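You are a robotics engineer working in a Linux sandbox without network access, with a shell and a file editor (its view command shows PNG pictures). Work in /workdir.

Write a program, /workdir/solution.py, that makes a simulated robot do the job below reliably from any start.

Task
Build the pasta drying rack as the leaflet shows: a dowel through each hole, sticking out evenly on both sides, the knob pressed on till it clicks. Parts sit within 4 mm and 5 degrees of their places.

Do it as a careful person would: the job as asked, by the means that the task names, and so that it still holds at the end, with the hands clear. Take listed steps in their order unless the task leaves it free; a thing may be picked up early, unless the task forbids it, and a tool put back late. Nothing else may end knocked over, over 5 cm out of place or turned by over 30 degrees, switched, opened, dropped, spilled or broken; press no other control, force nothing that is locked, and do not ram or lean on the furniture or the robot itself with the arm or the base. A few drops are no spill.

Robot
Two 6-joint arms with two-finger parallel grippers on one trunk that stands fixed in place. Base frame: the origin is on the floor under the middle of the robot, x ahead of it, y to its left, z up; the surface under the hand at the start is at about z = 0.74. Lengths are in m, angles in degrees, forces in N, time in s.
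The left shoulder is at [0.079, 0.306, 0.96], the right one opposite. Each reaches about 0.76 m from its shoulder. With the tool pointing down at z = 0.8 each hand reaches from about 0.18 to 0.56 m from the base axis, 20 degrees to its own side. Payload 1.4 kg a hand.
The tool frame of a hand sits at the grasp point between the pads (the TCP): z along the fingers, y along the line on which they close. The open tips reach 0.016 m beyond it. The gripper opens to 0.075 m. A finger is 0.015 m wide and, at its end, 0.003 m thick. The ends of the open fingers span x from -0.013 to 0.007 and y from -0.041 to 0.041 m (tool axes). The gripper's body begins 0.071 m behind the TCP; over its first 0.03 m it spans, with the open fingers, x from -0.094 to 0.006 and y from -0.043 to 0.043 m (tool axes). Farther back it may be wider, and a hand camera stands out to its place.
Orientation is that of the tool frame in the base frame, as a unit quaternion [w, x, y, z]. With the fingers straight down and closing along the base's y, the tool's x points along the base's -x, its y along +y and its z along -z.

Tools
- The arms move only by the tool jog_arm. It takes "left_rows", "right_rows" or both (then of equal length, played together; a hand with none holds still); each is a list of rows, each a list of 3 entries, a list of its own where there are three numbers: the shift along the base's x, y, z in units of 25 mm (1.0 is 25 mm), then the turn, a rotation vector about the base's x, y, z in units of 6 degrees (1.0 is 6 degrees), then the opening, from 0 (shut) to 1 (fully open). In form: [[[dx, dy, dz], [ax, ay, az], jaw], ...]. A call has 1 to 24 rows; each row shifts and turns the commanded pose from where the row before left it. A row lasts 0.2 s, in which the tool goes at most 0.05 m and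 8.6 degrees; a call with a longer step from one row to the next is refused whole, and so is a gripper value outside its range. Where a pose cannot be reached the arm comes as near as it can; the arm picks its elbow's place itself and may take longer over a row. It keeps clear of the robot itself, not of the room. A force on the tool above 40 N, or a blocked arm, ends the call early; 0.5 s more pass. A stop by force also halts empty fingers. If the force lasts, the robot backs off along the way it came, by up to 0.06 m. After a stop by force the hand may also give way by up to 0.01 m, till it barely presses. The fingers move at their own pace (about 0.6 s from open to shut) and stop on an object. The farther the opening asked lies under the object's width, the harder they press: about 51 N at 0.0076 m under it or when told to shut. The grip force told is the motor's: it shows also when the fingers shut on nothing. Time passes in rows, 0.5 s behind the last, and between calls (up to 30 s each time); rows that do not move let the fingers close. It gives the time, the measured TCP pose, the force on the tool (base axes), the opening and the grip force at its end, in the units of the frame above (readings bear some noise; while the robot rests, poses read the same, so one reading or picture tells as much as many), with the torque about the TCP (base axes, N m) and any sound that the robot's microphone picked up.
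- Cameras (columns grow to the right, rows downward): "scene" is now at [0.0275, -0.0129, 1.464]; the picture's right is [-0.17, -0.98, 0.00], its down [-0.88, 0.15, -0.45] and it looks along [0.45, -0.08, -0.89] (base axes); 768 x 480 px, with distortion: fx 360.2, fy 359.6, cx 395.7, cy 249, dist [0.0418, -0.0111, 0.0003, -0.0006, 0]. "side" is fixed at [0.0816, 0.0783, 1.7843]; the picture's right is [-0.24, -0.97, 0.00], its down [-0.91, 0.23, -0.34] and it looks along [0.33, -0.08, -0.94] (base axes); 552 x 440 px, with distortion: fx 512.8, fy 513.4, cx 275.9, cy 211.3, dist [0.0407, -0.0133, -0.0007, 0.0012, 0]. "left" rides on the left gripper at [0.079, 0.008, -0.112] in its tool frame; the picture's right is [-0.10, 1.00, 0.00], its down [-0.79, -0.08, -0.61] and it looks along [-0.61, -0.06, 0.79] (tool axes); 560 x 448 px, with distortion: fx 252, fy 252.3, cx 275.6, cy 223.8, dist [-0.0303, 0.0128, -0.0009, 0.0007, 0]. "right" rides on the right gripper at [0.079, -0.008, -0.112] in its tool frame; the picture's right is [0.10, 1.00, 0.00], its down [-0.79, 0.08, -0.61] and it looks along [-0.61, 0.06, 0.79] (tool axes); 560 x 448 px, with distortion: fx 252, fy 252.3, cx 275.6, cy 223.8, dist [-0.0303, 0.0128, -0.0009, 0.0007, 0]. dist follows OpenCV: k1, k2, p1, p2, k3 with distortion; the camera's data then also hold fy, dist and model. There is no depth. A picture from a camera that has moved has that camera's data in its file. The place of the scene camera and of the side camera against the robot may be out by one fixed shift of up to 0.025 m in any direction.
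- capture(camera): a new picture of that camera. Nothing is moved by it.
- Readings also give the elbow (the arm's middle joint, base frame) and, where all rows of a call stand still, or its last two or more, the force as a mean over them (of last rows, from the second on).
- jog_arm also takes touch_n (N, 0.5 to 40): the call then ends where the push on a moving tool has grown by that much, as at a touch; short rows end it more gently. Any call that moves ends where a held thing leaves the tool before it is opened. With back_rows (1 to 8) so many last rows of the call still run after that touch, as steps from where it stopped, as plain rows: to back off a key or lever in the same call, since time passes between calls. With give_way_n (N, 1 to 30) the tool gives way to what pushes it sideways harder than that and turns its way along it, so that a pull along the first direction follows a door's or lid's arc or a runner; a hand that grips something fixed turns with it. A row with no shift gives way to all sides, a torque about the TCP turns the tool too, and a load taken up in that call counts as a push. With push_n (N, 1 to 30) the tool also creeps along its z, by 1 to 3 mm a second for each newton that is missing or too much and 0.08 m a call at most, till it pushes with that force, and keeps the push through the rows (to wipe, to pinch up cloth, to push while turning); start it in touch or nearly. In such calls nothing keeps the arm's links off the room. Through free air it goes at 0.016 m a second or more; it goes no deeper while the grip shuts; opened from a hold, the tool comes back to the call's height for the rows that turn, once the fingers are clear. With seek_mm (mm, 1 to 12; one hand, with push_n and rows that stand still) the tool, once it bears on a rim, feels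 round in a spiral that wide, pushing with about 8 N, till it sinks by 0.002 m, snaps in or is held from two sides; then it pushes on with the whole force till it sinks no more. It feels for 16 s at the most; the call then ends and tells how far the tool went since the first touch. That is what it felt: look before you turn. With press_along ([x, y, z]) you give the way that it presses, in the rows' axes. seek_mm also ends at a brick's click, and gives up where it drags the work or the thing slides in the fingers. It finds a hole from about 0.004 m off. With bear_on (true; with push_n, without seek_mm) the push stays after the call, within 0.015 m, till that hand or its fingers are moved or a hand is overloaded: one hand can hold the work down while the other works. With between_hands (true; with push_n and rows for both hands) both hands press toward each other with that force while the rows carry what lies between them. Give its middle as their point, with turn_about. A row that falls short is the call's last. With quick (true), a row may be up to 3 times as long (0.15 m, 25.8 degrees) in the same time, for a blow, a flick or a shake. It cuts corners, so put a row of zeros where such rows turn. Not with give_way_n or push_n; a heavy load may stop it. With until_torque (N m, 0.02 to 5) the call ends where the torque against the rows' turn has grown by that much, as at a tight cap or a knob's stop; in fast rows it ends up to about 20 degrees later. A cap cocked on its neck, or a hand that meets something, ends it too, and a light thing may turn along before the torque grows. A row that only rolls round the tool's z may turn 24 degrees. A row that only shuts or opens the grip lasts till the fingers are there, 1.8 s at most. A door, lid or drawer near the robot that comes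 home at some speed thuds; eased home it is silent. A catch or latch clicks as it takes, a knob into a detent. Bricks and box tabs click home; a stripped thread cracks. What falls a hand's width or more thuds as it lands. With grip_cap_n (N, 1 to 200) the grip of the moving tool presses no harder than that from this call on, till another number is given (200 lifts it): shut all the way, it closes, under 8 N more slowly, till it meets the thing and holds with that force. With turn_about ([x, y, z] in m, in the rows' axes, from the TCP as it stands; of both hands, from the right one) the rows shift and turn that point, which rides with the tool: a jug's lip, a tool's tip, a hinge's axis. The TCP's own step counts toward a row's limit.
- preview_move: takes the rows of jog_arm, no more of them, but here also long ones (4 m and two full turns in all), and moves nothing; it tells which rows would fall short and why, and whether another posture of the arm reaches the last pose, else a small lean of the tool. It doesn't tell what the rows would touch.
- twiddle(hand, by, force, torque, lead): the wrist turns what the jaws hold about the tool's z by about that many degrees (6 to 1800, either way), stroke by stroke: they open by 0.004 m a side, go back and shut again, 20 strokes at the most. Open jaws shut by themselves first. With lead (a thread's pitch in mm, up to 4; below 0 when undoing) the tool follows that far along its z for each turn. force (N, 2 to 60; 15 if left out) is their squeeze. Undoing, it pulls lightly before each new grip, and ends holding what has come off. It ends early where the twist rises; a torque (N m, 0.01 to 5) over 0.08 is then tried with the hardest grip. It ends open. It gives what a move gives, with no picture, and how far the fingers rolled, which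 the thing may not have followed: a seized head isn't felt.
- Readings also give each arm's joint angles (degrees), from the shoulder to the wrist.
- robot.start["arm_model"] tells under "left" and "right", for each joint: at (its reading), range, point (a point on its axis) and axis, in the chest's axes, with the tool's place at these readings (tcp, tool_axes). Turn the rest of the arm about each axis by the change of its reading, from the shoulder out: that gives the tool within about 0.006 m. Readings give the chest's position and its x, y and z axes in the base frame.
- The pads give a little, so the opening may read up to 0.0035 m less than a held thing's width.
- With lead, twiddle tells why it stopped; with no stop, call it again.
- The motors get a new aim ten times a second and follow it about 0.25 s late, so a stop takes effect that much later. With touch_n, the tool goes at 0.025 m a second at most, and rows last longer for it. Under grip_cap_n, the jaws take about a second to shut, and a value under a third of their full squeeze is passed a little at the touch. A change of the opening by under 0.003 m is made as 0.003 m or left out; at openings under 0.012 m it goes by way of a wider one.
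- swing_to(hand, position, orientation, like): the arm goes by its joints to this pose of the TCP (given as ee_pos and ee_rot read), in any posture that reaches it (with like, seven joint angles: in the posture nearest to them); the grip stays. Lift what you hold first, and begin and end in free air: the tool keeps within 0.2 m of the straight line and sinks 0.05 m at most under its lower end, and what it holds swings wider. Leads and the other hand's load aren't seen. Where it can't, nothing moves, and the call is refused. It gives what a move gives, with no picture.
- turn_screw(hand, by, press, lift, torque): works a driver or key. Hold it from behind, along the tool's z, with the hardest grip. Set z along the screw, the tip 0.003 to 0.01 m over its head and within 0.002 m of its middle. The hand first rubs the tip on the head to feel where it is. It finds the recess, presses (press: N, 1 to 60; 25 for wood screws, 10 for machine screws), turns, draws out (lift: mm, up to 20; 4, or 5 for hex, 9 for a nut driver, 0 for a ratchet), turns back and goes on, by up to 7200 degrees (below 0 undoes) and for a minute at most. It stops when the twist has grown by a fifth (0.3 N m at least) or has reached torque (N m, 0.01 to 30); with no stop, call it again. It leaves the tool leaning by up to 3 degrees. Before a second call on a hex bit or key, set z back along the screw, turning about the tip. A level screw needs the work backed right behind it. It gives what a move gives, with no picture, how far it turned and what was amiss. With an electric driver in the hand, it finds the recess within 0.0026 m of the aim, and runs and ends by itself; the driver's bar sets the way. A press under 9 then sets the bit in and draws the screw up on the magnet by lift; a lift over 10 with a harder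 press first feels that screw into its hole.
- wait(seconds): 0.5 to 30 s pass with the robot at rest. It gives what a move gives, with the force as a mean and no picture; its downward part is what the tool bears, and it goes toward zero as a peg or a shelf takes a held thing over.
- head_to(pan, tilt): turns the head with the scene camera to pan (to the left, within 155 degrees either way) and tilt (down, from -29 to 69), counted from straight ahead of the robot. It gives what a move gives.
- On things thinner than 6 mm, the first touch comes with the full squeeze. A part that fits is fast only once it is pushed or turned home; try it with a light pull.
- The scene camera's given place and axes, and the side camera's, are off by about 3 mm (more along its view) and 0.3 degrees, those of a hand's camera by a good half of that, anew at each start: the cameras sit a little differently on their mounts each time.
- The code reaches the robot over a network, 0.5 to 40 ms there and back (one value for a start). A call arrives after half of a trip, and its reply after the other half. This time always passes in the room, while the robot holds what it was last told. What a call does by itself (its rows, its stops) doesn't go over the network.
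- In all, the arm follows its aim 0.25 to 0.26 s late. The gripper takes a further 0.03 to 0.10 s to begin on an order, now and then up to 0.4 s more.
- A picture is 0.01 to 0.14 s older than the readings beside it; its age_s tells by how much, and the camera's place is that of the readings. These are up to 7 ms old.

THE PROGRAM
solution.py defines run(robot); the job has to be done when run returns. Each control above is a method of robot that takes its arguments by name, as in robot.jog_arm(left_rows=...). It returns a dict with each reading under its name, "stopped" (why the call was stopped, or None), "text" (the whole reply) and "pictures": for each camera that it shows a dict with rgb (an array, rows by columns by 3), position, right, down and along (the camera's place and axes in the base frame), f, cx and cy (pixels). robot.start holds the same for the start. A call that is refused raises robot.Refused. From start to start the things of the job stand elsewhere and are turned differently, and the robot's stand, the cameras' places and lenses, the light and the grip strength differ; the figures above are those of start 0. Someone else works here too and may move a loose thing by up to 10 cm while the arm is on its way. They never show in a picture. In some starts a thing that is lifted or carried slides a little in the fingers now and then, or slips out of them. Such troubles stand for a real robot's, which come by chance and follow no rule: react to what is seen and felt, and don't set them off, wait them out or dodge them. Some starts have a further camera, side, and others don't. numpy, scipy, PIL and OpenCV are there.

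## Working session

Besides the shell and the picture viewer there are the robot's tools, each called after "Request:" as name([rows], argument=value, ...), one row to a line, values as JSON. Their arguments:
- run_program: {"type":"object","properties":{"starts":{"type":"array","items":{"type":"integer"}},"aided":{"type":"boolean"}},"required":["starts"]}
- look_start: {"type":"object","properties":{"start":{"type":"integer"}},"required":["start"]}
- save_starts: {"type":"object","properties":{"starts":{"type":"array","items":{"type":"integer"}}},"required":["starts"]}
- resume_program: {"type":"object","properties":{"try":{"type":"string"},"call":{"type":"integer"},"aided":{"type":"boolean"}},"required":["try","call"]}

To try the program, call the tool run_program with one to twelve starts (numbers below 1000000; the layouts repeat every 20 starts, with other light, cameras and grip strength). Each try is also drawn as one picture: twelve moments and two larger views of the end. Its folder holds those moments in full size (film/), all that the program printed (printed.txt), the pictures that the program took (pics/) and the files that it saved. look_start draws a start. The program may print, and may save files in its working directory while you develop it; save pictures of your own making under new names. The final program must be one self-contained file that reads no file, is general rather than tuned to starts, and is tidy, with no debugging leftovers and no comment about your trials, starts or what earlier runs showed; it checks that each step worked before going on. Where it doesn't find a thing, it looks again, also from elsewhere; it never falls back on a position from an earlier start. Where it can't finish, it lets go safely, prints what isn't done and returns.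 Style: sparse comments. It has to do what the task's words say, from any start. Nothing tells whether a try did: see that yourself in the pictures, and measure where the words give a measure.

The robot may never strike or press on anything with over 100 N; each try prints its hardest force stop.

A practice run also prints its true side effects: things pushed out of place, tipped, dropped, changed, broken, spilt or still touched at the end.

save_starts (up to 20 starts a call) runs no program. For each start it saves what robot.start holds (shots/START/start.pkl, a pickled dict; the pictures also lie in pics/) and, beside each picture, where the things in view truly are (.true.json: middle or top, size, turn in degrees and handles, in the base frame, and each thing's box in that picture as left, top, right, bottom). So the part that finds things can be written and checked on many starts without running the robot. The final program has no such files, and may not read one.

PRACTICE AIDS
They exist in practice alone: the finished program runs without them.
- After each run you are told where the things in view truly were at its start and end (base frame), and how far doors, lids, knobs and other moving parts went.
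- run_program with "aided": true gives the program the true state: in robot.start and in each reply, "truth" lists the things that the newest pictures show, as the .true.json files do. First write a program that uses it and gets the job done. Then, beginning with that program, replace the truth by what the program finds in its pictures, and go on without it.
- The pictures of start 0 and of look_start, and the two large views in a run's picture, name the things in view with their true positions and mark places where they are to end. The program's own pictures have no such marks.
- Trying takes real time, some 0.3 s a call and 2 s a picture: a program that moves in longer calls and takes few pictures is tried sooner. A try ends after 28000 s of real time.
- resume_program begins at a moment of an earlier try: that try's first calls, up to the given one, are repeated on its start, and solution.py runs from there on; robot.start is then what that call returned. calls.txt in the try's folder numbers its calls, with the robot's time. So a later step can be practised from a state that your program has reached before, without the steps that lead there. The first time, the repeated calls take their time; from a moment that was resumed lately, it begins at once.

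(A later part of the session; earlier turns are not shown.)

```bash
cd /workdir && cp dev/final_071.py solution.py
cat dev/hook.py; cat dev/slip.py dev/fakemove.py; cat src/c_find.py; sed -n 1,60p src/a_kin.py; ls dev
```

```text
# ---- dev hook
import pickle, glob, time, traceback
np.set_printoptions(precision=2, suppress=True, linewidth=170)
class G: slide = []; fits = 0; rec = []; over = True; track = False; known = []; aided = True; trace = False; n = 0; step = 0; t = 0; truth = []; calls = 0; skip = 0; stop = 999; save = True; verbose = True
def d6(d): return np.r_[d[:3] * 1e3, deg(d[3:])].round(1)
def overlay(v, scale=1.5):
    im = cv2.resize(np.clip(v.rgb, 0, 255).astype(np.uint8), None, fx=scale, fy=scale, interpolation=cv2.INTER_CUBIC)
    for b, o in v.found.items():
        uv = v.project(apply(b.world, o.points))
        for u, h, c in zip(uv, o.hit, o.covered):
            x, y = np.round((u + .5) * scale - .5).astype(int); im[max(y, 0):y + 2, max(x, 0):x + 2] = (0, 255, 0) if h else (0, 120, 255) if c else (255, 0, 255)
    return im
def support(views, body):
    outlines = [v.found[body] for v in views if body in getattr(v, 'found', {})]
    return sum(o.weight @ o.hit for o in outlines), sum(o.weight @ ~o.covered for o in outlines)
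_measure, _fit = Outline.measure, Belief.fit
def _m(self, reach): _measure(self, reach); self.view.found[self.body] = self
def _f(self, views, *a, **k):
    for v in views: v.found = {}
    G.fits += 1
    return _fit(self, views, *a, **k)
Outline.measure, Belief.fit = _m, _f
def nm(rig, b): return HANDLING[b.shape].name[0] + (str(rig.dowels.index(b)) if b in rig.dowels else '')
def log(*a): print('%6.1f' % G.t, *a, flush=True)
STD = ('stops so far', 'time', 'left_', 'right_', 'chest', 'head pan', 'left joints allow', 'right joints allow')
def wrap_method(cls, name):
    def deco(f):
        old = getattr(cls, name)
        setattr(cls, name, lambda self, *a, **k: f(old, self, *a, **k))
    return deco
@wrap_method(Rig, 'call')
def _(old, self, name, **kw):
    r = old(self, name, **kw); G.t = r['time']; G.calls += 1; G.last = r
    odd = [l for l in r['text'].split('\n') if l and not l.startswith(STD)]
    if odd or r['stopped']: log('   !!', [l[:150] for l in odd] or r['stopped'])
    for side in ('left', 'right'):
        if norm(r[side + '_wrist_force']) > 27 and side + '_rows' in kw: log('   force', side, r[side + '_wrist_force'], [f.name for f in traceback.extract_stack() if f.name not in ('_', 'play', 'shift', 'line')][-3:])
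    if G.track and name == 'jog_arm':
        G.calls += 1; c = self.robot.capture(camera='scene'); track(self, c.get('truth', []), ' '.join(f.name for f in traceback.extract_stack() if f.name not in ('_', '<lambda>', 'logged', '<module>'))[-60:])
    return r
@wrap_method(Arm, 'reaches')
def _(old, self, aims):
    G.calls += 1; r = old(self, aims)
    if not r: log('   preview says no', self.side)
    return r
@wrap_method(Rig, 'picture')
def _(old, self, arm=None):
    cap = self.robot.capture
    class R:
        def capture(s, **k):
            r = cap(**k); G.truth = r.get('truth', []); return r
    robot, self.robot = self.robot, R()
    try: v = old(self, arm)
    finally: self.robot = robot
    track(self, G.truth, f'pic {G.n}')
    if G.trace: log('     ', G.n, true_state(G.truth))
    G.calls += 1; v.call = G.calls; v.gain = self.gains[arm.side if arm else 'scene']; v.n = G.n; G.n += 1; v.name = arm.side if arm else 'scene'; v.truth = G.truth
    return v
def track(rig, truth, where):
    for o in truth:
        c = np.array(o['centre']) * 1e3
        if c[2] > 775 and o['name'] != 'leaflet' or not any(w in o['name'] for w in ('rack foot', 'rack post', 'dowel', 'knob', 'leaflet')) or c[1] > 550: continue
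        same = [k for k in G.known if k[0] == o['name']]
        k = min(same, key=lambda k: norm(k[1] - c)) if same else None
        many = o['name'] in ('long dowel', 'short peppermint stick') or o['name'] == 'dowel rest' and (k is None or norm(k[1] - c) > 250)
        if k is None or many and norm(k[1] - c) > 3:
            G.known.append([o['name'], c, o['yaw']])
            if G.t > G.t0 + 15 and k is not None: log('   TRUTH new', o['name'], c, o['yaw'], '@', where)
        elif norm(k[1] - c) > 3 or abs((k[2] - o['yaw'] + 90) % 180 - 90) > 2.5 and 'knob' not in o['name']:
            log('   TRUTH moved', o['name'], k[1], k[2], '->', c, o['yaw'], '@', where); k[1:] = c, o['yaw']
def dump(v):
    if G.save: cv2.imwrite(f'o{v.n:03d}_{v.name}.jpg', overlay(v)[..., ::-1])
@wrap_method(Rig, 'observe')
def _(old, self, views, bodies, *more):
    before = {b: b.world for b in bodies}; held = {b: b.T for b in bodies if b.parent in [a.hand for a in self.arms]}
    G.fits = 0; r = old(self, views, bodies, *more); fits = G.fits
    if fits > 1 and any(b in self.things for b in bodies):
        with self.belief.supposing(): self.belief.fit(views, [b for b in bodies if b in self.things], self.things, (1.5,))
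    for v in views: dump(v)
    errors(self, views, [b for b in bodies if b not in r])
    who = {a.hand: a.side for a in self.arms}; who.update({self.foot: 'f', self.post: 'p', None: None})
    G.rec.append(dict(t=G.t, step=G.step, views=[(v.call, v.name, v.n, v.eye.world, v.beads.astype(np.float32), v.gain, v.truth) for v in views],
                      things={nm(self, b): (b.world, who[b.parent]) for b in self.things}, hands={a.side: a.T for a in self.arms},
                      bodies=[nm(self, b) for b in bodies if b not in r], where=[f.name for f in traceback.extract_stack() if f.name not in ('_', '<lambda>')][-2:]))
    for b, T in held.items():
        d = gap(inv(T), inv(b.T)); d = gap(b.T @ inv(T), np.eye(4))
        if norm(d[:3]) > .0035 or norm(d[3:]) > rad(2.2): log('   inhand', *[v.n for v in views], nm(self, b), d6(d))
    big = any(norm(gap(b.world, before[b])[:3]) > 0.004 for b in bodies if b is self.foot or b.rides_on(self.foot))
    if G.verbose or r or big and G.step > 6:
        log('  see', f'x{fits}', ' '.join(f'{v.n}{v.name[0]}' for v in views), ' '.join('%s %.0f/%.0f' % (nm(self, b), *support(views, b)) for b in bodies if support(views, b)[1] > 0),
            '| moved', d6(gap(bodies[0].world, before[bodies[0]])) if bodies else '', 'ASTRAY ' + ' '.join(nm(self, b) for b in r) if r else '')
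    return r
@wrap_method(Rig, 'find')
def _(old, self, view):
    old(self, view); self.belief.save()
    with self.belief.supposing(): self.belief.fit([view], self.things, self.things) if self.things else 0; dump(view)
    log('  find', view.n, 'missing', [nm(self, b) for b in self.missing])
@wrap_method(Job, 'pick')
def _(old, self, plan):
    g = np.argmin(abs(HANDLING[plan.body.shape].grasps - plan.grasp).sum((1, 2)))
    log(' pick', nm(self, plan.body), plan.arm.side, 'grasp', g, 'comfort %.0f' % plan.comfort, plan.body.place * 1e3)
    old(self, plan); log(' held width %.4f' % plan.arm.width)
@wrap_method(Job, 'put_down')
def _(old, self, arm, place):
    b = arm.load; log(' put', nm(self, b), place[:3, 3] * 1e3); old(self, arm, place); log(' put off', d6(gap(b.world, place)))
@wrap_method(Job, 'enter')
def _(old, self, plan, host, sights):
    log(' enter', nm(self, plan.body), plan.arm.side, 'comfort %.0f' % plan.comfort, 'way', (host.world @ plan.seat)[:3, :3] @ HANDLING[plan.body.shape].way)
    r = old(self, plan, host, sights); log(' entered', d6(gap(plan.body.world, host.world @ plan.seat))); return r
@wrap_method(Job, 'steer')
def _(old, self, arm, k, w, short, dip):
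    x = self.holes[k].world[:3, 0]
    if short < norm(self.offset(k)) - 1e-6: G.slide.append('%.0f(%.1f/%.1f)' % (1e3 * norm(self.offset(k)), -deg(x[2] * np.sign(x @ w)), deg(self.post.world[:3, 2] @ w)))
    return old(self, arm, k, w, short, dip)
@wrap_method(Arm, 'twist')
def _(old, self, move):
    getattr(G, 'slide', []).append('TW' if norm(move) else 'JAM'); G.twists = getattr(G, 'twists', 0) + 1
    if traceback.extract_stack()[-3].name != 'slide': log('   twist', move * 1e3)
    return old(self, move)
@wrap_method(Job, 'slide')
def _(old, self, arm, k):
    G.slide = []; f = self.foot.world
    try: old(self, arm, k)
    finally: log(' slide', *G.slide, 'foot', d6(gap(self.foot.world, f))[[0, 1, 5]])
@wrap_method(Job, 'regrip')
def _(old, self, k):
    log(' REGRIP', self.offset(k) * 1e3); return old(self, k)
_overshoot = overshoot
def overshoot(views, body, others):
    d = _overshoot(views, body, others)
    if d: log('   slid', *[v.n for v in views], HANDLING[body.shape].name, '%.0f' % (d * 1e3))
    return d if G.over or body.parent is None and abs(d) > 0.007 else 0
def errors(rig, views, bodies):
    truth = {(o['name'], *o['centre']): o for v in views for o in v.truth}.values(); out = []
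    def err(b):
        c = apply(b.world, {FOOT: .015 * Z, POST: .141 * Z}.get(b.shape, 0 * Z))
        t = [np.array(o['centre']) for o in truth if o['name'] == {FOOT: 'rack foot', POST: 'rack post', KNOB: 'red knob', DOWEL: 'long dowel'}[b.shape]]
        return min((c - p for p in t), key=norm) if t else None
    for b in bodies:
        if b not in rig.things or b.parent is None and len(bodies) > 3 or err(b) is None: continue
        e = err(b); ref = rig.foot if b is rig.post else rig.post
        if ref in bodies and ref is not b and b is not rig.foot and err(ref) is not None: e = e - err(ref); lim = .0032
        else: lim = .03
        if norm(e) > lim: out.append('%s %s' % (nm(rig, b), (e @ b.world[:3, :3] * 1e3).round(0)))
    if out: log('   ERR', *[v.n for v in views], *out)
def true_state(truth):
    post = [o for o in truth if o['name'] == 'rack post']
    if not post: return ''
    c = np.array(post[0]['centre']); out = []
    for o in sorted((o for o in truth if o['name'] == 'long dowel' and o['centre'][2] > .8), key=lambda o: o['centre'][2]):
        d = np.array(o['centre']) - c; a = rad(o['yaw']); w = np.array([np.cos(a), np.sin(a), 0]); w *= np.sign(w[0])
        out.append('%d:%.1f' % (round((o['centre'][2] - .832) / .024), 1e3 * d @ w))
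    return 'TRUE post %s ' % (c * 1e3) + ' '.join(out)
class Pk(pickle.Pickler):
    def persistent_id(self, o):
        for n in ('FOOT', 'POST', 'DOWEL', 'KNOB'):
            if o is globals()[n]: return n
        if isinstance(o, type) and globals().get(o.__name__) is o: return o.__name__
        if o is self.robot: return 'robot'
class Up(pickle.Unpickler):
    def persistent_load(self, n): return self.robot if n == 'robot' else globals()[n]
class Stop(Exception): pass
@wrap_method(Job, 'attempt')
def _(old, self, step, *a):
    G.step += 1
    if G.step <= G.skip: return
    def logged(*a):
        try: return step(*a)
        except Trouble as e: log('TROUBLE', str(e)[:70], '@', [f'{f.name}:{f.lineno}' for f in traceback.extract_tb(e.__traceback__) if f.name not in ('_', '<lambda>', 'logged')]); raise
    log('STEP', G.step, step.__name__, *a)
    r = old(self, logged, *a)
    if G.aided and G.step > 7: G.calls += 1; log('  ', true_state(self.robot.capture(camera='scene').get('truth', [])), '| est', *['%.1f' % (-1e3 * norm(self.offset(k)) * np.sign(self.offset(k)[0])) for k in range(8) if self.holes[k]])
    with open(f'ck{G.step}.pkl', 'wb') as f: p = Pk(f); p.robot = self.robot; p.dump((self, G.n, G.calls, G.t))
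    log('checkpoint', G.step, 'call', G.calls, 'cpu %.0f' % time.process_time())
    if G.step >= G.stop: raise Stop
    return r
def run(robot):
    if G.skip:
        u = Up(open(glob.glob(f'/workdir/runs/{G.run}*/ck{G.skip}.pkl')[0], 'rb')); u.robot = robot; job, G.n, G.calls, G.t = u.load()
    else: job = Job(robot)
    G.t0 = G.t
    try: job.build()
    except Trouble as trouble: job.give_up(trouble)
    except Stop: pass
    finally: pickle.dump(G.rec, open('rec.pkl', 'wb'))
# keep the tool's reply short: the log goes to a file
_logf = open('log.txt', 'w')
def log(*a): print('%6.1f' % G.t, *a, file=_logf, flush=True)
G.armed = None; G.rng = np.random.default_rng(int(time.time() * 1e3) % 2 ** 32); G.p = dict(foot=0.15, post=0.3, dowel=0.1, knob=0.7); G.slipped = []
@wrap_method(Job, 'pick')
def _(old, self, plan):
    name = HANDLING[plan.body.shape].name
    G.armed = plan.body if G.rng.uniform() < G.p[name] and plan.body not in G.slipped else None
    G.z0, G.h = plan.body.place[2], G.rng.uniform(0.015, 0.075)
    old(self, plan)
@wrap_method(Arm, 'play')
def _(old, self, aims, rest=2):
    aims = list(aims); body = self.load
    if body is not None and body is G.armed and aims:
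        up = [k for k, a in enumerate(aims) if (a @ inv(self.aim) @ body.world)[2, 3] - G.z0 > (0.035 if body.shape is KNOB else G.h)]
        if up:
            G.armed = None; G.slipped.append(body); k = up[0]
            old(self, aims[:k + 1], 0); more = aims[k + 1:k + 3]
            if body.shape is KNOB:
                a = G.rng.uniform(0, 2 * np.pi, 40); d = np.c_[np.zeros((40, 3)), np.cos(a), np.sin(a), 0 * a] * rad(38)
                ok = self.comfort(np.stack([nudge(self.T, d / 2), nudge(self.T, d)], 1), self.obstacles(beads=self.other.bulk()), 0.045) > 3
                if ok.any(): self.shift(d[ok][0]); more = []
            log('INJECT slip', nm(self.rig, body), body.place * 1e3)
            self.jaw = self.width + 0.008; old(self, more, 2)
            self.jaw = 0; old(self, [], 3); old(self, [], 3)
            log('INJECT failed'); return
    return old(self, aims, rest)
G.faked = set()
def fake(self, why):
    if why in G.faked: return
    G.faked.add(why); a = G.rng.uniform(0, 2 * np.pi); d = G.rng.uniform(0.04, 0.09) * np.array([np.cos(a), np.sin(a), 0])
    self.foot.T = shift(d) @ self.foot.T
    if why == 'enter': self.spot = self.spot + d
    log('INJECT foot belief', why, d * 1e3)
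@wrap_method(Job, 'enter')
def _(old, self, plan, host, sights):
    if host is self.foot: fake(self, 'enter')
    return old(self, plan, host, sights)
@wrap_method(Job, 'mind_foot')
def _(old, self, arm, body):
    if body is self.knob and arm.load: fake(self, 'knob')
    return old(self, arm, body)


# ---------------------------------------------------------------- finding parts on the table

CELL = 0.002
GRID = np.stack(np.meshgrid(np.arange(380) * CELL + 0.1, np.arange(600) * CELL - 0.6, indexing='ij'), -1)
LYING = np.array([[0, 0, 1], [0, -1, 0], [1, 0, 0.0]])
NEARBY = 0.035 * np.array([[x, y, 0] for x in range(-3, 4) for y in range(-3, 4) if x * x + y * y < 11])
LEAFLET_TOP, LEAFLET_LEAN = 1.005, 29


def plane(z):
    return np.dstack([GRID, np.full(GRID.shape[:2], z)])


def white_balance(pic):
    """The gains that give the table top its usual colour."""
    view = View(pic, Body(camera_pose(pic)), None)
    uv = view.project(plane(TABLE)[50:250:3, 100:500:3])
    rgb = view.sample(view.rgb, uv)[view.within(uv)]
    rgb = rgb[(rgb.max(1) > 110) & (rgb.max(1) < 250) & (rgb.max(1) < 1.33 * rgb.min(1))]
    if len(rgb) < 200:
        return 1.0
    gain = np.array([205, 201, 184]) / np.median(rgb, 0)
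    return gain * np.clip(gain[1], 0.9, 1.15) / gain[1]


def top_view(view, z, bodies=()):
    """The colour classes as seen from above at this height, and where neither arms nor the bodies hide them."""
    P, eye = plane(z), view.eye.place
    uv, coarse = view.project(P), P[::2, ::2].reshape(-1, 3)
    free = view.sees(coarse)
    for body in bodies:
        back = inv(body.world)
        free &= ~body.shape.hides(apply(back, eye), apply(back, coarse), 0.003)
    free = np.kron(free.reshape(P[::2, ::2].shape[:2]), np.ones((2, 2), bool))
    known = free & view.within(uv) & ((P - eye) @ view.eye.world[:3, 2] > 0.05)
    return view.sample(view.kinds, uv), known.astype(np.float32)


def outside(P, half, yaw):
    d = abs(P @ turn(Z, yaw)[:2, :2]) - half
    return norm(np.maximum(d, 0), axis=-1) + np.minimum(d.max(-1), 0)


def matches(inner, outer, known, half, border, yaws, count):
    """The best places (score, xy, yaw) for a rectangle of one class with a border of another on both sides."""
    def share(image, kernel, caution):
        kernel = (kernel / kernel.sum()).astype(np.float32)
        part, seen = (cv2.filter2D(m, -1, kernel, borderType=cv2.BORDER_CONSTANT) for m in (image * known, known))
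        return part / (seen + caution * (1 - seen))

    n = int((norm(half) + border[1]) / CELL) + 1
    P = np.stack(np.meshgrid(*[np.arange(-n, n + 1) * CELL] * 2, indexing='ij'), -1)
    best, angle = np.zeros(known.shape, np.float32), np.zeros(known.shape)
    for yaw in yaws:
        d = outside(P, half, yaw)
        side = (d > border[0]) & (d < border[1]) & (P @ turn(Z, yaw)[:2, 1] > 0)
        score = share(inner, ramp(-d, -CELL / 2, CELL / 2), 0.5) * share(outer, side, 0.1) * share(outer, side[::-1, ::-1], 0.1)
        angle[score > best], best = yaw, np.maximum(score, best)
    found = []
    for _ in range(count):
        k = np.unravel_index(best.argmax(), best.shape)
        found.append((float(best[k]), GRID[k], angle[k]))
        best[outside(GRID - GRID[k], np.multiply(half, 1.6), angle[k]) < 0.006] = 0
    return found


def guesses(view, shape, count, bodies):
    """Likely loose parts of this shape besides the known bodies; each guess lists the ways in which it may lie."""
    z, colour, half, border, step, least = {FOOT: (0.762, WOOD, FOOT_HALF, (0.014, 0.028), 5, 0.52),
                                            POST: (0.758, WOOD, (0.136, POST_HALF), (0.008, 0.022), 2.5, 0.4),
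                                            DOWEL: (0.757, PALE, (DOWEL_HALF, 0.004), (0.004, 0.012), 1.5, 0.4),
                                            KNOB: (0.756, RED, (0.011, 0.011), (0.01, 0.02), 180, 0.5)}[shape]
    kinds, known = top_view(view, z, bodies)
    inner, known = kinds[..., colour] * (1 - kinds[..., LIGHT]), known * (1 - kinds[..., DARK])
    outer = np.maximum(kinds[..., LIGHT], kinds[..., WOOD if shape is DOWEL else LIGHT])
    for score, xy, yaw in matches(inner, outer, known, half, border, np.arange(0, 180, step), count):
        T = pose(turn(Z, yaw), [*xy, {FOOT: TABLE, POST: TABLE + POST_HALF}.get(shape, z)])
        if score < least:
            return
        if shape is POST:
            yield [T @ spin(Z, end) @ pose(LYING) @ spin(Z, roll) @ shift(-s * Z)
                   for end in (0, 180) for roll in (0, 90) for s in (0.128, 0.144)]
        else:
            yield T @ shift(np.outer([0, -0.016, 0.016], X)) if shape is DOWEL else [T]


def find_leaflet(view):
    """The pose of the leaflet's foot line, from its upper edge."""
    kinds, known = top_view(view, LEAFLET_TOP)
    known *= (abs(GRID[..., 1]) < 0.45) & (GRID[..., 0] > 0.5)
    paper = kinds[..., LIGHT] * view.sample(ramp(view.rgb.max(2), 125, 150), view.project(plane(LEAFLET_TOP)))
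    score, xy, yaw = matches(paper, 1 - paper, known, (0.05, 0.21), (0.0, 0.02), np.arange(-6, 6.1), 1)[0]
    run = (LEAFLET_TOP - TABLE) * np.tan(rad(LEAFLET_LEAN))
    return score, pose(turn(Z, yaw), [*xy, TABLE]) @ shift((0.045 - run) * X)
"""Builds the pasta drying rack: one hand carries each part while the other hand's camera guides it in."""
from collections import namedtuple
from contextlib import contextmanager, suppress

import cv2
import numpy as np
from scipy.spatial.transform import Rotation

X, Y, Z = np.eye(3)
DOWN = np.diag([-1.0, 1.0, -1.0])
rad, deg, norm, inv = np.radians, np.degrees, np.linalg.norm, np.linalg.inv


# ---------------------------------------------------------------- poses and kinematics

def unit(v):
    return v / (norm(v, axis=-1, keepdims=True) + 1e-12)


def skew(v):
    return np.array([[0, -v[2], v[1]], [v[2], 0, -v[0]], [-v[1], v[0], 0]])


def rot(w):
    w = np.array(w, float)
    return Rotation.from_rotvec(w.reshape(-1, 3)).as_matrix().reshape(w.shape + (3,))


def rotvec(R):
    return Rotation.from_matrix(R.reshape(-1, 3, 3)).as_rotvec().reshape(R.shape[:-1])


def turn(axis, degrees):
    return rot(np.multiply.outer(rad(degrees), axis))


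def flip(R):
    return R.swapaxes(-1, -2)


def pose(R=None, p=(0, 0, 0)):
    R, p = np.eye(3) if R is None else R, np.asarray(p, float)
    T = np.zeros(np.broadcast_shapes(R.shape[:-2], p.shape[:-1]) + (4, 4))
    T[..., :3, :3], T[..., :3, 3], T[..., 3, 3] = R, p, 1
    return T


def shift(p):
    return pose(None, p)


def spin(axis, degrees):
    return pose(turn(axis, degrees))


def apply(T, P):
    P = np.asarray(P, float)
    if P.ndim == 1:
        return T[..., :3, :3] @ P + T[..., :3, 3]
    return P @ flip(T[..., :3, :3]) + T[..., None, :3, 3]
an1.pkl
an1.py
an10.py
an11.py
an12.py
an13.py
an14.py
an15.py
an16.py
an17.py
an18.py
an19.py
an2.py
an20.py
an21.py
an22.py
an23.py
an24.py
an25.py
an26.py
an27.py
an28.py
an29.pkl
an29.py
an3.py
an30.py
an31.py
an32.py
an33.py
an34.py
an35.py
an36.py
an4.py
an40.py
an41.py
an42.py
an43.py
an44.py
an45.py
an46.py
an47.py
an48.py
an49.py
an5.py
an50.py
an51.py
an52.py
an53.py
an54.py
an55.py
an56.py
an57.py
an58.py
an59.py
an6.py
an60.py
an61.py
an63.py
b_vision_035.py
ck.py
col.py
collect.py
e18a.py
edit.py
end1.py
exp1.py
exp10.py
exp11.py
exp12.py
exp13.py
exp14.py
exp15.py
exp16.py
exp17.py
exp18.py
exp19.py
exp2.py
exp20.py
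exp3.py
exp4.py
exp5.py
exp6.py
exp7.py
exp8.py
exp9.py
exp9b.py
exp_knob.py
expbase.py
fakemove.py
final_071.py
fitknob.py
geo0.py
hook.py
kin0.py
lg.sh
lib1.py
lib2.py
lib2_old.py
lib2b.py
lib3.py
mk.sh
off.py
off2.py
rec.py
scan.sh
self.pkl
sh.py
slip.py
src_030
src_036
src_037
src_052
src_056
src_059
src_061
src_064
src_071
t1.py
t_kin.py
util.py
zoomknob.py
```

```bash
cd /workdir && md5sum solution.py dev/final_071.py && wc -l src/*.py && diff -r src dev/src_071 && echo same
```

```text
318a98e173f2d75748aaaf4df4b71f7e  solution.py
318a98e173f2d75748aaaf4df4b71f7e  dev/final_071.py
  131 src/a_kin.py
  510 src/b_vision.py
   96 src/c_find.py
  339 src/d_arm.py
  243 src/e_rig.py
  661 src/f_job.py
 1980 total
same
```

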